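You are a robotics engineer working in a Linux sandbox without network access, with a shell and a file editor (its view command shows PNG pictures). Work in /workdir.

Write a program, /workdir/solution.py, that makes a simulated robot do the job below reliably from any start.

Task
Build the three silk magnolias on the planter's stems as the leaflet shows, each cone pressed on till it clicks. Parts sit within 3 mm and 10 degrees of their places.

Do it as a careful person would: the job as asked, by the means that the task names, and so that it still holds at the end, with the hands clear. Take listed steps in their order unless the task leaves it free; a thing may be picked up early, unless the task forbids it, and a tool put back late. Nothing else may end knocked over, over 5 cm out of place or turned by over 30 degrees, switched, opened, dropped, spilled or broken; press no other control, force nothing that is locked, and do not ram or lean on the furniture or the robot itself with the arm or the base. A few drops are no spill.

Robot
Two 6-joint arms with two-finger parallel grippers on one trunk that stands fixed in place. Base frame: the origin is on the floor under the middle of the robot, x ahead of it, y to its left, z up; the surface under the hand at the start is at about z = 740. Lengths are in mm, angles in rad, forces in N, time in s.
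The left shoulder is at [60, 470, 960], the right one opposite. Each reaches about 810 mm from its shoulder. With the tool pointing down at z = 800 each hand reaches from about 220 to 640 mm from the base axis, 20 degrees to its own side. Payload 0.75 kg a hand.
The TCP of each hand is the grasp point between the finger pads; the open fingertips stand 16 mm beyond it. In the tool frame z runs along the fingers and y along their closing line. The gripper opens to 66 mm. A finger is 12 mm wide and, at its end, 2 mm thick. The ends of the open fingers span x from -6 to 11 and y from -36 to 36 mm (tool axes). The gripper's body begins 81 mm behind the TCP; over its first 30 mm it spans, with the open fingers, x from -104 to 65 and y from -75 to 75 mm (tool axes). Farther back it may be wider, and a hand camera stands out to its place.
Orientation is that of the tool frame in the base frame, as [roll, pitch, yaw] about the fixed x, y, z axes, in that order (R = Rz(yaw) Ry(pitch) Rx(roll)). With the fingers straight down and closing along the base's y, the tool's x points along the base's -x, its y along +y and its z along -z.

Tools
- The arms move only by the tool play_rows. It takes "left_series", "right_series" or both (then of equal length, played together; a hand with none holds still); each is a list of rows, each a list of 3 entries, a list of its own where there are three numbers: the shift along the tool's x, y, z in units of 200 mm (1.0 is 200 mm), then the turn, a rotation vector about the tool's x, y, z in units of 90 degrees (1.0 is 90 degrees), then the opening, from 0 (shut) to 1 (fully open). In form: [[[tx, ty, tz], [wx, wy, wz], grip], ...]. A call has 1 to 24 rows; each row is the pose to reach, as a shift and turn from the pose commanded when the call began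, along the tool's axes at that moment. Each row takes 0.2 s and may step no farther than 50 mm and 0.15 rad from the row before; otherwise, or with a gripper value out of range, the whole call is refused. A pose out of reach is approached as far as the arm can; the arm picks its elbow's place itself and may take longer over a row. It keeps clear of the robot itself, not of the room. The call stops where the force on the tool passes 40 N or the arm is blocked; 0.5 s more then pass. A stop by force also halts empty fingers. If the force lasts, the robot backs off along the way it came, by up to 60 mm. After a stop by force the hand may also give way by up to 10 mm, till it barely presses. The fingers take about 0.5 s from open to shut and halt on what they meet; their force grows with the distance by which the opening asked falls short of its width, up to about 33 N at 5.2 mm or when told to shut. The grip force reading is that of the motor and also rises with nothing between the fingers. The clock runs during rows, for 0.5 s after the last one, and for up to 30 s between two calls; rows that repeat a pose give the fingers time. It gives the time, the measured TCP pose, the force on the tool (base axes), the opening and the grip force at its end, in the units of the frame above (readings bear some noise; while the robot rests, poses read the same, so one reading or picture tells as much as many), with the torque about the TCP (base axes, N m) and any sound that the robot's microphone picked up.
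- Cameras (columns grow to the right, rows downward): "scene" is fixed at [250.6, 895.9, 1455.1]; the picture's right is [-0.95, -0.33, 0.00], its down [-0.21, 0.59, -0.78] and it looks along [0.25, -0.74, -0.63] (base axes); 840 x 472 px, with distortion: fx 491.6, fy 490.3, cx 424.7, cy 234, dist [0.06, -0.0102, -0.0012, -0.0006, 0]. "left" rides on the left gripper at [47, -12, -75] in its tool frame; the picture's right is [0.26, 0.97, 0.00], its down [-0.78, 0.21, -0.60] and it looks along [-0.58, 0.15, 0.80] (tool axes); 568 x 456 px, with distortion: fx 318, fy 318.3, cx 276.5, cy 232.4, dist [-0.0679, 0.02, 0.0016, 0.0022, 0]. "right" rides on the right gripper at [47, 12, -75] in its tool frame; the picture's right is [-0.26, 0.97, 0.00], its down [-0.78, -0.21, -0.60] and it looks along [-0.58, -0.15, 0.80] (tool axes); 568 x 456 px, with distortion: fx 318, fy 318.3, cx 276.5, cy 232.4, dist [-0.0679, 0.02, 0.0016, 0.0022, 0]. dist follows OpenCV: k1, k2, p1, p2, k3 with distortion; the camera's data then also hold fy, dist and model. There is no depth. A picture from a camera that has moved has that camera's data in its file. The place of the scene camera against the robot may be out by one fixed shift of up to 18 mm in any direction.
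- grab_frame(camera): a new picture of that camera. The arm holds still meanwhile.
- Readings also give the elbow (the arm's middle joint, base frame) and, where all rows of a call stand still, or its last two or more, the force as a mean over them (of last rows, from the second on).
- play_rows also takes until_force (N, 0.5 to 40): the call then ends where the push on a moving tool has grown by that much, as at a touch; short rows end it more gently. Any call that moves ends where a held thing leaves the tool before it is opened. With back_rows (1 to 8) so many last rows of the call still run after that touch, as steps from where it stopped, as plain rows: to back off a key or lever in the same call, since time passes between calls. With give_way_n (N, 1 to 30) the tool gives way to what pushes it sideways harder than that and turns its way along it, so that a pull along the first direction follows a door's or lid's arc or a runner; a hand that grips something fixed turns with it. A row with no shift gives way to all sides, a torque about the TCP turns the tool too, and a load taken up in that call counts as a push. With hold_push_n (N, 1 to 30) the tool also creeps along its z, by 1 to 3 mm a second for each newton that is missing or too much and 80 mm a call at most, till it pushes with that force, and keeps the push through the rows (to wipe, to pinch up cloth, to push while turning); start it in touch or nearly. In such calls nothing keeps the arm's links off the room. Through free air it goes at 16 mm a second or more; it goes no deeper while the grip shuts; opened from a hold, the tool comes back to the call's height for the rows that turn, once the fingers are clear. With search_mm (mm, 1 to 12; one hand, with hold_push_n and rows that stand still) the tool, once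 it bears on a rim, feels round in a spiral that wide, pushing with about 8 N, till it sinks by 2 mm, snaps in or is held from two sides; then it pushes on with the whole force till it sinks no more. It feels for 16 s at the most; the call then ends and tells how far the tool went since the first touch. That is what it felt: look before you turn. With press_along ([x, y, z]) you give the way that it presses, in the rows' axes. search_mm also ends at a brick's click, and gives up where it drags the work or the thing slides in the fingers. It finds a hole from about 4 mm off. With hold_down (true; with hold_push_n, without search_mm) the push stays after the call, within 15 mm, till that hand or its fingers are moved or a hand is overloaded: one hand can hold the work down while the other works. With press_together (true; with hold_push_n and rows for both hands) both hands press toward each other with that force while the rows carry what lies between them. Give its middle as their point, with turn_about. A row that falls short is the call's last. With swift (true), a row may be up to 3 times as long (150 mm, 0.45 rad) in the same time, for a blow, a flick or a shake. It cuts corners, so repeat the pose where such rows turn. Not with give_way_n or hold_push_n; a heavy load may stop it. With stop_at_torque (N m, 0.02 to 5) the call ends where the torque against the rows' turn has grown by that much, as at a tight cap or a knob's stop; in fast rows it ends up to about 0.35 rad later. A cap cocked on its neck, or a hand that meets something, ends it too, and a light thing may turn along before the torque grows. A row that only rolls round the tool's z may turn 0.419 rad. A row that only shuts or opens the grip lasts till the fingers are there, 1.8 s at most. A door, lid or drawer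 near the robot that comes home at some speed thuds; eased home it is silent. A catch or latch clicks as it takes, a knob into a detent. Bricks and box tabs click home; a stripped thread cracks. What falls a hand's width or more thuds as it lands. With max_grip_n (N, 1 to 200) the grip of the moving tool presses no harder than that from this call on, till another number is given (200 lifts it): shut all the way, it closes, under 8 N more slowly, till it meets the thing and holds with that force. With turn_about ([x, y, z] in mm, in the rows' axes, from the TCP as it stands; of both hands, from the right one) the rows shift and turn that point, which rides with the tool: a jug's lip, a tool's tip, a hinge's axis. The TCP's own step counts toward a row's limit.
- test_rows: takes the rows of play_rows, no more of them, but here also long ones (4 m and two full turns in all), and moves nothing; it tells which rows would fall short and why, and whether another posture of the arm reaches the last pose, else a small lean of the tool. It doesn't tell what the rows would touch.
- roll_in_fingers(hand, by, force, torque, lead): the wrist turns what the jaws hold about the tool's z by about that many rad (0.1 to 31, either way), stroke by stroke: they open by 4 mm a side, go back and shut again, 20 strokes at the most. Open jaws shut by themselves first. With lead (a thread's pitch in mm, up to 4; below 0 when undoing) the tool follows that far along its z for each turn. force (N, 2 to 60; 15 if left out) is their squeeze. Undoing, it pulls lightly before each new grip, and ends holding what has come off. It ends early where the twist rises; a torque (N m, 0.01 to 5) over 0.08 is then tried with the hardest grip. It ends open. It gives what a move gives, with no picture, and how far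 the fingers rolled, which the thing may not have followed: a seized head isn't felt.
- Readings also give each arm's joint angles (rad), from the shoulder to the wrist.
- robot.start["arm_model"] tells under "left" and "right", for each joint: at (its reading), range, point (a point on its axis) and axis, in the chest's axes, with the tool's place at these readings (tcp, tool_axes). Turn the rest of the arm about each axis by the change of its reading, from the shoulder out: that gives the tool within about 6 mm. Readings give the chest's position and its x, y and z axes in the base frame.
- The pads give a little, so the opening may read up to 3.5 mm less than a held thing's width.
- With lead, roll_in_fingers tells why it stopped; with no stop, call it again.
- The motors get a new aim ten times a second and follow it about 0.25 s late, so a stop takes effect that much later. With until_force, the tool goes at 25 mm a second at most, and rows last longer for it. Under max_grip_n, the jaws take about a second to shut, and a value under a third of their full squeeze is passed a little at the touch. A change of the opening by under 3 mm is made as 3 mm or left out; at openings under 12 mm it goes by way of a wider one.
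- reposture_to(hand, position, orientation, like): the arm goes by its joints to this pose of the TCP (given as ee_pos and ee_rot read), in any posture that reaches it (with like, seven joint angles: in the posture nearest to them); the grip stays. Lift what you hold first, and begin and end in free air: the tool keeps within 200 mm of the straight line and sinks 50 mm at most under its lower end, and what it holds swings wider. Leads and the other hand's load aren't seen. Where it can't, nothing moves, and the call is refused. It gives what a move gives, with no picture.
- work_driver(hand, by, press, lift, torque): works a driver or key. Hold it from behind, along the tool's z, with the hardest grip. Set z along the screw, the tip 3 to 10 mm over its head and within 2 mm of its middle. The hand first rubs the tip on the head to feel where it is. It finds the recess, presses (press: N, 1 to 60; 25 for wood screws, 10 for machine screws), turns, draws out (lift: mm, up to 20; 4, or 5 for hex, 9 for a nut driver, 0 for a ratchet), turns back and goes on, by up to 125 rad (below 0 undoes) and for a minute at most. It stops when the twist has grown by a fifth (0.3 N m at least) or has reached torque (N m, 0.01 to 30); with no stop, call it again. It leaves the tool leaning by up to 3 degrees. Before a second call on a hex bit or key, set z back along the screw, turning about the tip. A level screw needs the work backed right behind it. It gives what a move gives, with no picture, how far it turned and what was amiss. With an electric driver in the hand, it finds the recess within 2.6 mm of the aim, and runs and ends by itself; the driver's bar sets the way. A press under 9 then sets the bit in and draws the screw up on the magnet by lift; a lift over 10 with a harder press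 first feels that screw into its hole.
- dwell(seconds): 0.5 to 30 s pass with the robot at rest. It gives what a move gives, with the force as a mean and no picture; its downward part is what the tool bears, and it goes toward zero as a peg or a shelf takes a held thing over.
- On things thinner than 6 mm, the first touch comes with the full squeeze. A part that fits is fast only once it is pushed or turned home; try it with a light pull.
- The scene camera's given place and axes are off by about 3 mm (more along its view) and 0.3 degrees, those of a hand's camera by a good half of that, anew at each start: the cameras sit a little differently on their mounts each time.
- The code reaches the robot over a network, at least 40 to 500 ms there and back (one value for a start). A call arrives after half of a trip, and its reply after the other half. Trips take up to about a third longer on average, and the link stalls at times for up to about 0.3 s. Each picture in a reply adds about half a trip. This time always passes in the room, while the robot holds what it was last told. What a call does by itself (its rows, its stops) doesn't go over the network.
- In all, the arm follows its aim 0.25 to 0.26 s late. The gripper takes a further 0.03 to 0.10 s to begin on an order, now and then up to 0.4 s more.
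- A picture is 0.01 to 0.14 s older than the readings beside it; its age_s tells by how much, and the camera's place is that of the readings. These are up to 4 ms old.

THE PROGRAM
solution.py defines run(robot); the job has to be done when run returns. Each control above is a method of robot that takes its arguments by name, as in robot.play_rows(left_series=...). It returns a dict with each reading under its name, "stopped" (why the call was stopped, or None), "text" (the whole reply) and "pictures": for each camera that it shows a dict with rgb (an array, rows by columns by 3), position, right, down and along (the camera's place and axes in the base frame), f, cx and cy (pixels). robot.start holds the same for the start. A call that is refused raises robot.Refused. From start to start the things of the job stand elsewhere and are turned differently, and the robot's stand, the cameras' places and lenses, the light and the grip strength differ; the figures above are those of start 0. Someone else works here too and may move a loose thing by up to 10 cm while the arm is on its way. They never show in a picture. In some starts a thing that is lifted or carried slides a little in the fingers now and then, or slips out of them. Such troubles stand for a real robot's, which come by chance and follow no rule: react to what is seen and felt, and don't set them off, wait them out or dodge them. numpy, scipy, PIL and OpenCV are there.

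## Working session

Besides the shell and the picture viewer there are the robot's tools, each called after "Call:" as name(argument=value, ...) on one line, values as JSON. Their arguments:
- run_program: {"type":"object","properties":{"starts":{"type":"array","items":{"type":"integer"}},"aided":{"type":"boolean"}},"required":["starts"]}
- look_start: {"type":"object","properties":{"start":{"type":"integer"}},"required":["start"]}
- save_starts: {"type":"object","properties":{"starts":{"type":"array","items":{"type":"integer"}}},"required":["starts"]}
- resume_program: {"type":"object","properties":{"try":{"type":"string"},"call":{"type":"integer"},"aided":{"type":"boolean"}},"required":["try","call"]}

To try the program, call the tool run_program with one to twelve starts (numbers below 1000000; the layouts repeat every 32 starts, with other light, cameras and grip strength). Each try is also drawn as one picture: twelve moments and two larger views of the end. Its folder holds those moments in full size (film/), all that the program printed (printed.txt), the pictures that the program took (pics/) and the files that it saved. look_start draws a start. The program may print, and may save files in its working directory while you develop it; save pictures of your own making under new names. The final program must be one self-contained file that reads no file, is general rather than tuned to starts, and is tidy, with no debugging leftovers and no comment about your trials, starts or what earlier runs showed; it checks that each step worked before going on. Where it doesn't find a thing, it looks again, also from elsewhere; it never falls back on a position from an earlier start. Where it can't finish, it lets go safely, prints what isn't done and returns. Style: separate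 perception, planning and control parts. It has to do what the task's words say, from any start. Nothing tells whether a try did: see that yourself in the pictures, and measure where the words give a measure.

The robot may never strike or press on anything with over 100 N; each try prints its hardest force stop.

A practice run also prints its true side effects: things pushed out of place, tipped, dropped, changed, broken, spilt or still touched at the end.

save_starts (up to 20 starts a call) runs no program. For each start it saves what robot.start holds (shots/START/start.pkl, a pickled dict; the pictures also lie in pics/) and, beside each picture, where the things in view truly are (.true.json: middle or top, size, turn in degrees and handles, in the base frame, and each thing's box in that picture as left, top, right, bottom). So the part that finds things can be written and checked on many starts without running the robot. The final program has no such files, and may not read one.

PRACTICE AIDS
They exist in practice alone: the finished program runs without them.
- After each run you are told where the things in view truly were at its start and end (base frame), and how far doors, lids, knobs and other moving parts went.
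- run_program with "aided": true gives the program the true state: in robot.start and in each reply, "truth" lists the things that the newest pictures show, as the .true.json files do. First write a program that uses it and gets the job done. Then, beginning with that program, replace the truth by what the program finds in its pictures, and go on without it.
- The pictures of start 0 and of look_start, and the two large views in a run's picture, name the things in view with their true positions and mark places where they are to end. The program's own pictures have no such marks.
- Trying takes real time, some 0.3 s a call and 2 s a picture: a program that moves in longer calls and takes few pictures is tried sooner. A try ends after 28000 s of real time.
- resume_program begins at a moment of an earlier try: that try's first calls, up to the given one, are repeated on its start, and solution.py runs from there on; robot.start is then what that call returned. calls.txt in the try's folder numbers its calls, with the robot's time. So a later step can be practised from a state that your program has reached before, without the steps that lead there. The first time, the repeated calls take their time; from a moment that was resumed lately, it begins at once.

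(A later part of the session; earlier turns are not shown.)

Call:
run_program(starts=[32,58,46,42,43,45,60,39], aided=true)

```text
start 32: the program ran to its end; ended at 1077 s after 568 calls; force stops 0; side effects: none; picture: runs/022_start32/film.png
truly, at the start (base frame, mm): stem planter middle [612.0, 124.0, 847.0], turned 97.0 degrees; leaf pair middle [519.0, 245.0, 746.0], turned 89.0 degrees; wide petal ring middle [421.0, 450.0, 751.0], turned -94.0 degrees; narrow petal ring middle [391.0, -268.0, 756.0], turned -82.0 degrees; stamen ring middle [437.0, 128.0, 745.0], turned -171.0 degrees; leaf pair middle [590.0, -90.0, 746.0], turned -35.0 degrees; wide petal ring middle [369.0, 283.0, 751.0], turned 62.0 degrees; narrow petal ring middle [495.0, -246.0, 756.0], turned -7.0 degrees; stamen ring middle [398.0, 0.0, 745.0], turned -30.0 degrees; leaf pair middle [714.0, -250.0, 746.0], turned -125.0 degrees; wide petal ring middle [588.0, 424.0, 751.0], turned -160.0 degrees; narrow petal ring middle [399.0, -101.0, 756.0], turned -52.0 degrees; stamen ring middle [508.0, 130.0, 745.0], turned -80.0 degrees; flower cone middle [394.0, -187.0, 748.0], turned 179.0 degrees; flower cone middle [394.0, 140.0, 748.0], turned -50.0 degrees; flower cone middle [302.0, -269.0, 748.0], turned 89.0 degrees
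truly, at the end (base frame, mm): stem planter middle [578.0, 92.0, 847.0], turned 73.0 degrees; leaf pair middle [615.0, 210.0, 861.0], turned 72.0 degrees; wide petal ring middle [617.0, 211.0, 878.0], turned 11.0 degrees; narrow petal ring middle [542.0, -25.0, 895.0], turned 75.0 degrees; stamen ring middle [541.0, -26.0, 896.0], turned 164.0 degrees; leaf pair middle [578.0, 92.0, 906.0], turned 73.0 degrees; wide petal ring middle [577.0, 90.0, 923.0], turned -109.0 degrees; narrow petal ring middle [578.0, 93.0, 940.0], turned 71.0 degrees; stamen ring middle [615.0, 210.0, 896.0], turned -13.0 degrees; leaf pair middle [542.0, -26.0, 861.0], turned -105.0 degrees; wide petal ring middle [541.0, -28.0, 878.0], turned -103.0 degrees; narrow petal ring middle [616.0, 210.0, 895.0], turned -50.0 degrees; stamen ring middle [578.0, 92.0, 941.0], turned -136.0 degrees; flower cone middle [615.0, 211.0, 914.0], turned 120.0 degrees; flower cone middle [578.0, 92.0, 959.0], turned 6.0 degrees; flower cone middle [541.0, -26.0, 914.0], turned -103.0 degrees
471 the cone or its neighbours lie otherwise than planned
483 the left arm was stopped: stopped in row 24 (left hand): the held thing left the tool; the commanded pose is now the measured one

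start 58: the program ran to its end; ended at 1051 s after 581 calls; force stops 0; side effects: none; picture: runs/022_start58/film.png
truly, at the start (base frame, mm): stem planter middle [583.0, 117.0, 847.0], turned 112.0 degrees; leaf pair middle [509.0, 307.0, 746.0], turned -5.0 degrees; wide petal ring middle [406.0, 445.0, 751.0], turned -88.0 degrees; narrow petal ring middle [361.0, -285.0, 756.0], turned 130.0 degrees; stamen ring middle [285.0, -120.0, 745.0], turned 153.0 degrees; leaf pair middle [491.0, -124.0, 746.0], turned -64.0 degrees; wide petal ring middle [310.0, 212.0, 751.0], turned 113.0 degrees; narrow petal ring middle [531.0, -299.0, 756.0], turned -104.0 degrees; stamen ring middle [345.0, -120.0, 745.0], turned 56.0 degrees; leaf pair middle [681.0, -192.0, 746.0], turned -79.0 degrees; wide petal ring middle [548.0, 425.0, 751.0], turned 150.0 degrees; narrow petal ring middle [378.0, -22.0, 756.0], turned -82.0 degrees; stamen ring middle [300.0, 1.0, 745.0], turned 29.0 degrees; flower cone middle [437.0, 152.0, 748.0], turned 89.0 degrees; flower cone middle [590.0, -83.0, 748.0], turned -6.0 degrees; flower cone middle [441.0, 106.0, 748.0], turned -147.0 degrees
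truly, at the end (base frame, mm): stem planter middle [557.0, 138.0, 847.0], turned 87.0 degrees; leaf pair middle [565.0, 261.0, 861.0], turned 88.0 degrees; wide petal ring middle [567.0, 263.0, 878.0], turned 26.0 degrees; narrow petal ring middle [551.0, 14.0, 895.0], turned -34.0 degrees; stamen ring middle [558.0, 138.0, 941.0], turned -96.0 degrees; leaf pair middle [550.0, 15.0, 861.0], turned -97.0 degrees; wide petal ring middle [559.0, 137.0, 923.0], turned -32.0 degrees; narrow petal ring middle [558.0, 137.0, 940.0], turned -93.0 degrees; stamen ring middle [550.0, 15.0, 896.0], turned 88.0 degrees; leaf pair middle [557.0, 138.0, 906.0], turned 87.0 degrees; wide petal ring middle [549.0, 14.0, 878.0], turned -157.0 degrees; narrow petal ring middle [565.0, 260.0, 895.0], turned -94.0 degrees; stamen ring middle [565.0, 261.0, 896.0], turned 112.0 degrees; flower cone middle [550.0, 14.0, 914.0], turned 155.0 degrees; flower cone middle [557.0, 138.0, 959.0], turned -135.0 degrees; flower cone middle [565.0, 262.0, 914.0], turned 111.0 degrees
439 the fingers missed the stamen ring
442 the stamen ring isn't where it was

start 46: the program ran to its end; ended at 1180 s after 620 calls; force stops 0; side effects: none; picture: runs/022_start46/film.png
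truly, at the start (base frame, mm): stem planter middle [513.0, -22.0, 847.0], turned -5.0 degrees; leaf pair middle [552.0, 298.0, 746.0], turned 20.0 degrees; wide petal ring middle [393.0, 437.0, 751.0], turned -100.0 degrees; narrow petal ring middle [305.0, -248.0, 756.0], turned 40.0 degrees; stamen ring middle [595.0, 213.0, 745.0], turned 92.0 degrees; leaf pair middle [433.0, -133.0, 746.0], turned 167.0 degrees; wide petal ring middle [373.0, 253.0, 751.0], turned 101.0 degrees; narrow petal ring middle [439.0, -255.0, 756.0], turned 15.0 degrees; stamen ring middle [357.0, 89.0, 745.0], turned -28.0 degrees; leaf pair middle [625.0, -236.0, 746.0], turned -56.0 degrees; wide petal ring middle [630.0, 433.0, 751.0], turned -148.0 degrees; narrow petal ring middle [296.0, -73.0, 756.0], turned -2.0 degrees; stamen ring middle [586.0, 84.0, 745.0], turned -172.0 degrees; flower cone middle [287.0, 132.0, 748.0], turned 49.0 degrees; flower cone middle [643.0, 213.0, 748.0], turned 179.0 degrees; flower cone middle [494.0, 92.0, 748.0], turned -101.0 degrees
truly, at the end (base frame, mm): stem planter middle [485.0, -49.0, 847.0], turned -25.0 degrees; leaf pair middle [485.0, -49.0, 906.0], turned -26.0 degrees; wide petal ring middle [374.0, 4.0, 878.0], turned 35.0 degrees; narrow petal ring middle [371.0, 2.0, 895.0], turned -146.0 degrees; stamen ring middle [485.0, -49.0, 941.0], turned 14.0 degrees; leaf pair middle [598.0, -101.0, 861.0], turned 156.0 degrees; wide petal ring middle [485.0, -50.0, 923.0], turned -87.0 degrees; narrow petal ring middle [484.0, -49.0, 940.0], turned -146.0 degrees; stamen ring middle [372.0, 3.0, 896.0], turned -15.0 degrees; leaf pair middle [372.0, 3.0, 861.0], turned -24.0 degrees; wide petal ring middle [599.0, -101.0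, 878.0], turned -26.0 degrees; narrow petal ring middle [599.0, -101.0, 895.0], turned -26.0 degrees; stamen ring middle [598.0, -101.0, 896.0], turned 130.0 degrees; flower cone middle [372.0, 3.0, 915.0], turned -167.0 degrees; flower cone middle [598.0, -101.0, 914.0], turned -92.0 degrees; flower cone middle [485.0, -49.0, 959.0], turned 86.0 degrees
538 the cone or its neighbours lie otherwise than planned

start 42: the program ran to its end; ended at 924 s after 568 calls; force stops 0; side effects: none; picture: runs/022_start42/film.png
truly, at the start (base frame, mm): stem planter middle [568.0, -78.0, 847.0], turned -108.0 degrees; leaf pair middle [501.0, 184.0, 746.0], turned -151.0 degrees; wide petal ring middle [456.0, 335.0, 751.0], turned -86.0 degrees; narrow petal ring middle [340.0, -423.0, 756.0], turned 49.0 degrees; stamen ring middle [368.0, -108.0, 745.0], turned -98.0 degrees; leaf pair middle [425.0, 58.0, 746.0], turned 100.0 degrees; wide petal ring middle [314.0, 168.0, 751.0], turned -13.0 degrees; narrow petal ring middle [502.0, -336.0, 756.0], turned -130.0 degrees; stamen ring middle [522.0, 102.0, 745.0], turned 142.0 degrees; leaf pair middle [751.0, -337.0, 746.0], turned -133.0 degrees; wide petal ring middle [588.0, 352.0, 751.0], turned -179.0 degrees; narrow petal ring middle [326.0, -231.0, 756.0], turned -1.0 degrees; stamen ring middle [600.0, 127.0, 745.0], turned -102.0 degrees; flower cone middle [369.0, 49.0, 748.0], turned 105.0 degrees; flower cone middle [333.0, -312.0, 748.0], turned -54.0 degrees; flower cone middle [309.0, -91.0, 748.0], turned -63.0 degrees
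truly, at the end (base frame, mm): stem planter middle [549.0, -66.0, 847.0], turned -99.0 degrees; leaf pair middle [567.0, 56.0, 861.0], turned 80.0 degrees; wide petal ring middle [568.0, 58.0, 878.0], turned 80.0 degrees; narrow petal ring middle [567.0, 55.0, 895.0], turned -98.0 degrees; stamen ring middle [531.0, -189.0, 896.0], turned 19.0 degrees; leaf pair middle [531.0, -189.0, 861.0], turned 81.0 degrees; wide petal ring middle [550.0, -67.0, 923.0], turned -41.0 degrees; narrow petal ring middle [547.0, -65.0, 940.0], turned 143.0 degrees; stamen ring middle [549.0, -66.0, 941.0], turned 62.0 degrees; leaf pair middle [549.0, -66.0, 906.0], turned -98.0 degrees; wide petal ring middle [531.0, -188.0, 878.0], turned 81.0 degrees; narrow petal ring middle [529.0, -190.0, 895.0], turned -161.0 degrees; stamen ring middle [568.0, 56.0, 896.0], turned -113.0 degrees; flower cone middle [567.0, 56.0, 914.0], turned 116.0 degrees; flower cone middle [530.0, -189.0, 914.0], turned -79.0 degrees; flower cone middle [549.0, -66.0, 959.0], turned -167.0 degrees

start 43: the program ran to its end; ended at 898 s after 526 calls; force stops 1, the hardest at 40 N; side effects: none; picture: runs/022_start43/film.png
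truly, at the start (base frame, mm): stem planter middle [531.0, 17.0, 847.0], turned -91.0 degrees; leaf pair middle [524.0, 237.0, 746.0], turned -3.0 degrees; wide petal ring middle [402.0, 335.0, 751.0], turned -85.0 degrees; narrow petal ring middle [335.0, -323.0, 756.0], turned -122.0 degrees; stamen ring middle [635.0, 160.0, 745.0], turned -112.0 degrees; leaf pair middle [610.0, -251.0, 746.0], turned 3.0 degrees; wide petal ring middle [333.0, 198.0, 751.0], turned 79.0 degrees; narrow petal ring middle [481.0, -363.0, 756.0], turned -158.0 degrees; stamen ring middle [425.0, 190.0, 745.0], turned -25.0 degrees; leaf pair middle [621.0, -364.0, 746.0], turned -116.0 degrees; wide petal ring middle [665.0, 338.0, 751.0], turned -73.0 degrees; narrow petal ring middle [375.0, -49.0, 756.0], turned -83.0 degrees; stamen ring middle [453.0, 128.0, 745.0], turned 72.0 degrees; flower cone middle [627.0, -34.0, 748.0], turned 0.0 degrees; flower cone middle [452.0, -213.0, 748.0], turned 155.0 degrees; flower cone middle [391.0, -130.0, 748.0], turned 157.0 degrees
truly, at the end (base frame, mm): stem planter middle [492.0, 14.0, 847.0], turned -107.0 degrees; leaf pair middle [529.0, 133.0, 861.0], turned 69.0 degrees; wide petal ring middle [529.0, 134.0, 878.0], turned 69.0 degrees; narrow petal ring middle [454.0, -103.0, 895.0], turned 131.0 degrees; stamen ring middle [529.0, 133.0, 896.0], turned -109.0 degrees; leaf pair middle [455.0, -103.0, 861.0], turned 73.0 degrees; wide petal ring middle [491.0, 13.0, 923.0], turned -110.0 degrees; narrow petal ring middle [492.0, 16.0, 940.0], turned 75.0 degrees; stamen ring middle [455.0, -104.0, 896.0], turned -101.0 degrees; leaf pair middle [491.0, 15.0, 906.0], turned -110.0 degrees; wide petal ring middle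 [456.0, -105.0, 878.0], turned -48.0 degrees; narrow petal ring middle [529.0, 131.0, 895.0], turned -107.0 degrees; stamen ring middle [492.0, 14.0, 941.0], turned 40.0 degrees; flower cone middle [455.0, -104.0, 914.0], turned -36.0 degrees; flower cone middle [529.0, 133.0, 914.0], turned 55.0 degrees; flower cone middle [492.0, 14.0, 959.0], turned 140.0 degrees
105 the right arm was stopped: stopped in row 7 (right hand): the force on the tool passed its limit at 40 N (the readings are from after the stop); the commanded pose is now the measured one
150 the leaf pair isn't where it was
417 the cone or its neighbours lie otherwise than planned

start 45: the program ran to its end; ended at 999 s after 520 calls; force stops 0; side effects: none; picture: runs/022_start45/film.png
truly, at the start (base frame, mm): stem planter middle [550.0, 125.0, 847.0], turned -93.0 degrees; leaf pair middle [681.0, 291.0, 746.0], turned -37.0 degrees; wide petal ring middle [461.0, 478.0, 751.0], turned -101.0 degrees; narrow petal ring middle [434.0, -226.0, 756.0], turned -55.0 degrees; stamen ring middle [348.0, 460.0, 745.0], turned 64.0 degrees; leaf pair middle [537.0, -105.0, 746.0], turned 23.0 degrees; wide petal ring middle [371.0, 328.0, 751.0], turned -99.0 degrees; narrow petal ring middle [557.0, -200.0, 756.0], turned -180.0 degrees; stamen ring middle [404.0, 98.0, 745.0], turned -88.0 degrees; leaf pair middle [711.0, -271.0, 746.0], turned -140.0 degrees; wide petal ring middle [634.0, 466.0, 751.0], turned -180.0 degrees; narrow petal ring middle [367.0, -37.0, 756.0], turned 49.0 degrees; stamen ring middle [425.0, 211.0, 745.0], turned -57.0 degrees; flower cone middle [669.0, 119.0, 748.0], turned -101.0 degrees; flower cone middle [665.0, 193.0, 748.0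], turned 142.0 degrees; flower cone middle [449.0, 41.0, 748.0], turned -66.0 degrees
truly, at the end (base frame, mm): stem planter middle [511.0, 129.0, 847.0], turned -75.0 degrees; leaf pair middle [479.0, 249.0, 861.0], turned -77.0 degrees; wide petal ring middle [481.0, 250.0, 878.0], turned 46.0 degrees; narrow petal ring middle [542.0, 11.0, 895.0], turned 105.0 degrees; stamen ring middle [479.0, 249.0, 896.0], turned -164.0 degrees; leaf pair middle [511.0, 129.0, 906.0], turned -78.0 degrees; wide petal ring middle [511.0, 127.0, 923.0], turned -72.0 degrees; narrow petal ring middle [510.0, 128.0, 940.0], turned -135.0 degrees; stamen ring middle [543.0, 10.0, 896.0], turned -93.0 degrees; leaf pair middle [543.0, 10.0, 861.0], turned -76.0 degrees; wide petal ring middle [541.0, 8.0, 878.0], turned -136.0 degrees; narrow petal ring middle [480.0, 250.0, 895.0], turned 47.0 degrees; stamen ring middle [511.0, 129.0, 941.0], turned -160.0 degrees; flower cone middle [511.0, 129.0, 959.0], turned -125.0 degrees; flower cone middle [479.0, 249.0, 914.0], turned 37.0 degrees; flower cone middle [542.0, 9.0, 914.0], turned -136.0 degrees
86 the stamen ring isn't where it was

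start 60: the program ran to its end; ended at 1194 s after 629 calls; force stops 0; side effects: none; picture: runs/022_start60/film.png
truly, at the start (base frame, mm): stem planter middle [511.0, 70.0, 847.0], turned -91.0 degrees; leaf pair middle [539.0, 306.0, 746.0], turned -114.0 degrees; wide petal ring middle [387.0, 441.0, 751.0], turned -91.0 degrees; narrow petal ring middle [351.0, -308.0, 756.0], turned 152.0 degrees; stamen ring middle [347.0, 211.0, 745.0], turned 111.0 degrees; leaf pair middle [587.0, -178.0, 746.0], turned 4.0 degrees; wide petal ring middle [349.0, 302.0, 751.0], turned 86.0 degrees; narrow petal ring middle [578.0, -310.0, 756.0], turned 155.0 degrees; stamen ring middle [313.0, 41.0, 745.0], turned 93.0 degrees; leaf pair middle [457.0, -194.0, 746.0], turned -85.0 degrees; wide petal ring middle [554.0, 444.0, 751.0], turned -89.0 degrees; narrow petal ring middle [336.0, -175.0, 756.0], turned -158.0 degrees; stamen ring middle [615.0, 103.0, 745.0], turned -175.0 degrees; flower cone middle [628.0, -29.0, 748.0], turned 51.0 degrees; flower cone middle [439.0, 256.0, 748.0], turned 143.0 degrees; flower cone middle [373.0, 148.0, 748.0], turned 83.0 degrees
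truly, at the end (base frame, mm): stem planter middle [491.0, 67.0, 847.0], turned -100.0 degrees; leaf pair middle [512.0, 189.0, 861.0], turned -101.0 degrees; wide petal ring middle [514.0, 190.0, 878.0], turned 21.0 degrees; narrow petal ring middle [471.0, -54.0, 895.0], turned 17.0 degrees; stamen ring middle [470.0, -55.0, 896.0], turned -8.0 degrees; leaf pair middle [470.0, -55.0, 861.0], turned 78.0 degrees; wide petal ring middle [490.0, 67.0, 923.0], turned -162.0 degrees; narrow petal ring middle [491.0, 68.0, 940.0], turned 83.0 degrees; stamen ring middle [491.0, 67.0, 941.0], turned 91.0 degrees; leaf pair middle [491.0, 67.0, 906.0], turned -100.0 degrees; wide petal ring middle [468.0, -54.0, 878.0], turned 139.0 degrees; narrow petal ring middle [511.0, 189.0, 895.0], turned -164.0 degrees; stamen ring middle [513.0, 190.0, 896.0], turned -154.0 degrees; flower cone middle [491.0, 67.0, 959.0], turned -119.0 degrees; flower cone middle [512.0, 190.0, 914.0], turned 43.0 degrees; flower cone middle [470.0, -55.0, 914.0], turned 146.0 degrees
372 the stamen ring isn't where it was
501 the cone didn't click
517 the cone or its neighbours lie otherwise than planned
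594 the cone didn't click

start 39: the program ran to its end; ended at 824 s after 521 calls; force stops 0; side effects: none; picture: runs/022_start39/film.png
truly, at the start (base frame, mm): stem planter middle [518.0, 29.0, 847.0], turned -156.0 degrees; leaf pair middle [587.0, 243.0, 746.0], turned 121.0 degrees; wide petal ring middle [325.0, 452.0, 751.0], turned 6.0 degrees; narrow petal ring middle [461.0, -342.0, 756.0], turned 170.0 degrees; stamen ring middle [303.0, 201.0, 745.0], turned 156.0 degrees; leaf pair middle [605.0, -151.0, 746.0], turned 8.0 degrees; wide petal ring middle [381.0, 307.0, 751.0], turned -67.0 degrees; narrow petal ring middle [336.0, -129.0, 756.0], turned 163.0 degrees; stamen ring middle [276.0, 8.0, 745.0], turned 25.0 degrees; leaf pair middle [673.0, -242.0, 746.0], turned -26.0 degrees; wide petal ring middle [680.0, 433.0, 751.0], turned 33.0 degrees; narrow petal ring middle [305.0, 94.0, 756.0], turned -113.0 degrees; stamen ring middle [379.0, -241.0, 745.0], turned -173.0 degrees; flower cone middle [471.0, -162.0, 748.0], turned -144.0 degrees; flower cone middle [464.0, -249.0, 748.0], turned -106.0 degrees; flower cone middle [466.0, -100.0, 748.0], turned -175.0 degrees
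truly, at the end (base frame, mm): stem planter middle [518.0, 29.0, 847.0], turned -156.0 degrees; leaf pair middle [632.0, 79.0, 861.0], turned 24.0 degrees; wide petal ring middle [404.0, -20.0, 878.0], turned 141.0 degrees; narrow petal ring middle [406.0, -20.0, 895.0], turned 22.0 degrees; stamen ring middle [632.0, 79.0, 896.0], turned -25.0 degrees; leaf pair middle [405.0, -21.0, 861.0], turned 24.0 degrees; wide petal ring middle [519.0, 31.0, 923.0], turned 84.0 degrees; narrow petal ring middle [517.0, 30.0, 940.0], turned 145.0 degrees; stamen ring middle [518.0, 29.0, 941.0], turned 108.0 degrees; leaf pair middle [519.0, 29.0, 906.0], turned 24.0 degrees; wide petal ring middle [633.0, 79.0, 878.0], turned 22.0 degrees; narrow petal ring middle [633.0, 78.0, 895.0], turned -38.0 degrees; stamen ring middle [405.0, -21.0, 896.0], turned 1.0 degrees; flower cone middle [632.0, 79.0, 914.0], turned 97.0 degrees; flower cone middle [405.0, -21.0, 914.0], turned 162.0 degrees; flower cone middle [518.0, 29.0, 959.0], turned -96.0 degrees
293 the pink narrow petal ring sits too far askew in the fingers
441 the cone or its neighbours lie otherwise than planned
494 the cone or its neighbours lie otherwise than planned
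```

```bash
cd /workdir && wc -l src/* solution.py && ls runs | tail -12 && cat build.py && cat tr.py
```

```text
    18 src/00_head.py
   132 src/10_kinematics.py
   305 src/20_camera.py
   420 src/30_parts.py
   131 src/32_planter.py
    53 src/35_calibrate.py
   141 src/40_scene.py
    86 src/50_room.py
   260 src/52_moves.py
   199 src/54_strategy.py
    52 src/56_lookouts.py
   262 src/60_arm.py
   392 src/62_hand.py
   199 src/70_job.py
  2718 solution.py
  5368 total
021_start26
021_start3
021_start5
021_start6
022_start32
022_start39
022_start42
022_start43
022_start45
022_start46
022_start58
022_start60
import sys,glob
# usage: build.py [dev main files...]  -> solution.py
src=''.join(open(f).read() for f in sorted(glob.glob('/workdir/src/*.py')))
for f in sys.argv[1:]: src+='\n'+open(f).read()
open('/workdir/solution.py','w').write(src.rstrip()+'\n'); compile(src,'solution.py','exec')
import sys,re,glob
pat=sys.argv[2] if len(sys.argv)>2 else ''
n=int(sys.argv[3]) if len(sys.argv)>3 else 6
after=int(sys.argv[4]) if len(sys.argv)>4 else 0
for f in sorted(glob.glob(f'runs/{sys.argv[1]}/notes.txt')):
    L=[re.sub(r'array\(|\)|  +',lambda m:' ' if m[0][0]==' ' else '',l.rstrip())[:150] for l in open(f)]
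    for i,l in enumerate(L):
        if ('PRINT' in l or 'CRASH' in l) and re.search(pat,l):
            j=max([k for k in range(i) if 'MOVE' in L[k] or 'SHIFT' in L[k]] or [0])
            print('--',f.split('/')[1]); print('\n'.join([L[j]]+[x for x in L[max(j+1,i-n):i+1+after] if 'EVENT stopped' not in x]))
```

```bash
cd /workdir && export OMP_NUM_THREADS=1 OPENBLAS_NUM_THREADS=1 && python3 tr.py 022_start60 click 14 | cut -c1-220 | head -90
```

```text
-- 022_start60
462 872 MOVE cone [350. 185.] left [ 0. -40.] -> -1 2.6
478 909 hold ([-2.5, 0. , -1.4], '-0.3' w 13.2 TRUE d[ 1. -0. -0.] yaw161 tilt5
485 919 sink [ 0.8 -3.2 0.4] elbow 0.96
486 921 sink [ 1.1 -3.5 0.2] elbow 0.94
488 922 hold ([-2.5, 0.1, -1.4], '-1.7' w 13.2 TRUE d[ 1. -0. -1.] yaw174 tilt4
493 929 sink [ 1.3 0.4 -6.6] elbow 0.95
494 929 hold ([-2.7, 0.1, -1.5], '-7.8' w 13.2 TRUE d[ 1. -0. -0.] yaw171 tilt11
494 929 entered [ 0. 0.6 -6.5] pinerr [-0.36 -1.47 0. ]
495 931 push -8.0 [470.2 -55.5 917.9] [-2.0, -0.1, 13.6]
496 932 push -12.0 [470.4 -55.5 917.3] [-2.1, 1.8, 16.1]
497 934 push -16.0 [470.4 -55.5 917.2] [-4.5, 7.0, 18.5]
498 935 push -20.0 [470.4 -55.5 917.1] [-5.8, 12.0, 20.8]
499 937 push -24.0 [470.5 -55.5 916.9] [-2.9, 1.5, 25.1]
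500 938 push -28.0 [470.4 -55.5 917. ] [-8.4, 15.7, 25.6]
501 939 push 0.0 [470.3 -55.5 917.2] [-2.6, 2.2, 6.3]
501 939 PRINT the cone didn't click
-- 022_start60
566 1077 MOVE cone [ 410. -219.] right [ 0. -40.] -> 0 2.5
576 1096 grip 13.2 [ 413.5 -219.9 751.1]
578 1098 hold ([-3.1, 0. , -1.7], '3.4' w 13.2 TRUE d[-1. 1. -1.] yaw-83 tilt93
581 1106 hold ([-3. , 0. , -1.6], '4.3' w 13.2 TRUE d[ 1. -0. -2.] yaw10 tilt6
585 1113 sink [ 1.7 1.1 -0.8] elbow 0.94
586 1115 sink [ 2.3 1.4 -5.6] elbow 0.93
587 1115 hold ([-2.9, 0. , -1.6], '-5.4' w 13.2 TRUE d[ 1. -0. -2.] yaw-160 tilt16
587 1115 entered [ 0.9 -0.1 -5.3] pinerr [-0.02 -0.19 0. ]
588 1116 push -8.0 [492.6 69.6 963.4] [-6.2, -7.4, 14.3]
589 1118 push -12.0 [492.6 69.5 963.3] [-7.3, -8.2, 14.5]
590 1119 push -16.0 [492.5 69.5 963.2] [-3.0, -3.3, 19.0]
591 1120 push -20.0 [492.5 69.5 963.1] [-1.9, -0.7, 24.1]
592 1122 push -24.0 [492.5 69.6 963.2] [0.1, 2.2, 26.1]
593 1123 push -28.0 [492.5 69.5 963.1] [1.7, 1.2, 29.9]
594 1124 push 0.0 [493.7 69.1 963.5] [-12.1, -15.9, 5.1]
594 1124 PRINT the cone didn't click
```

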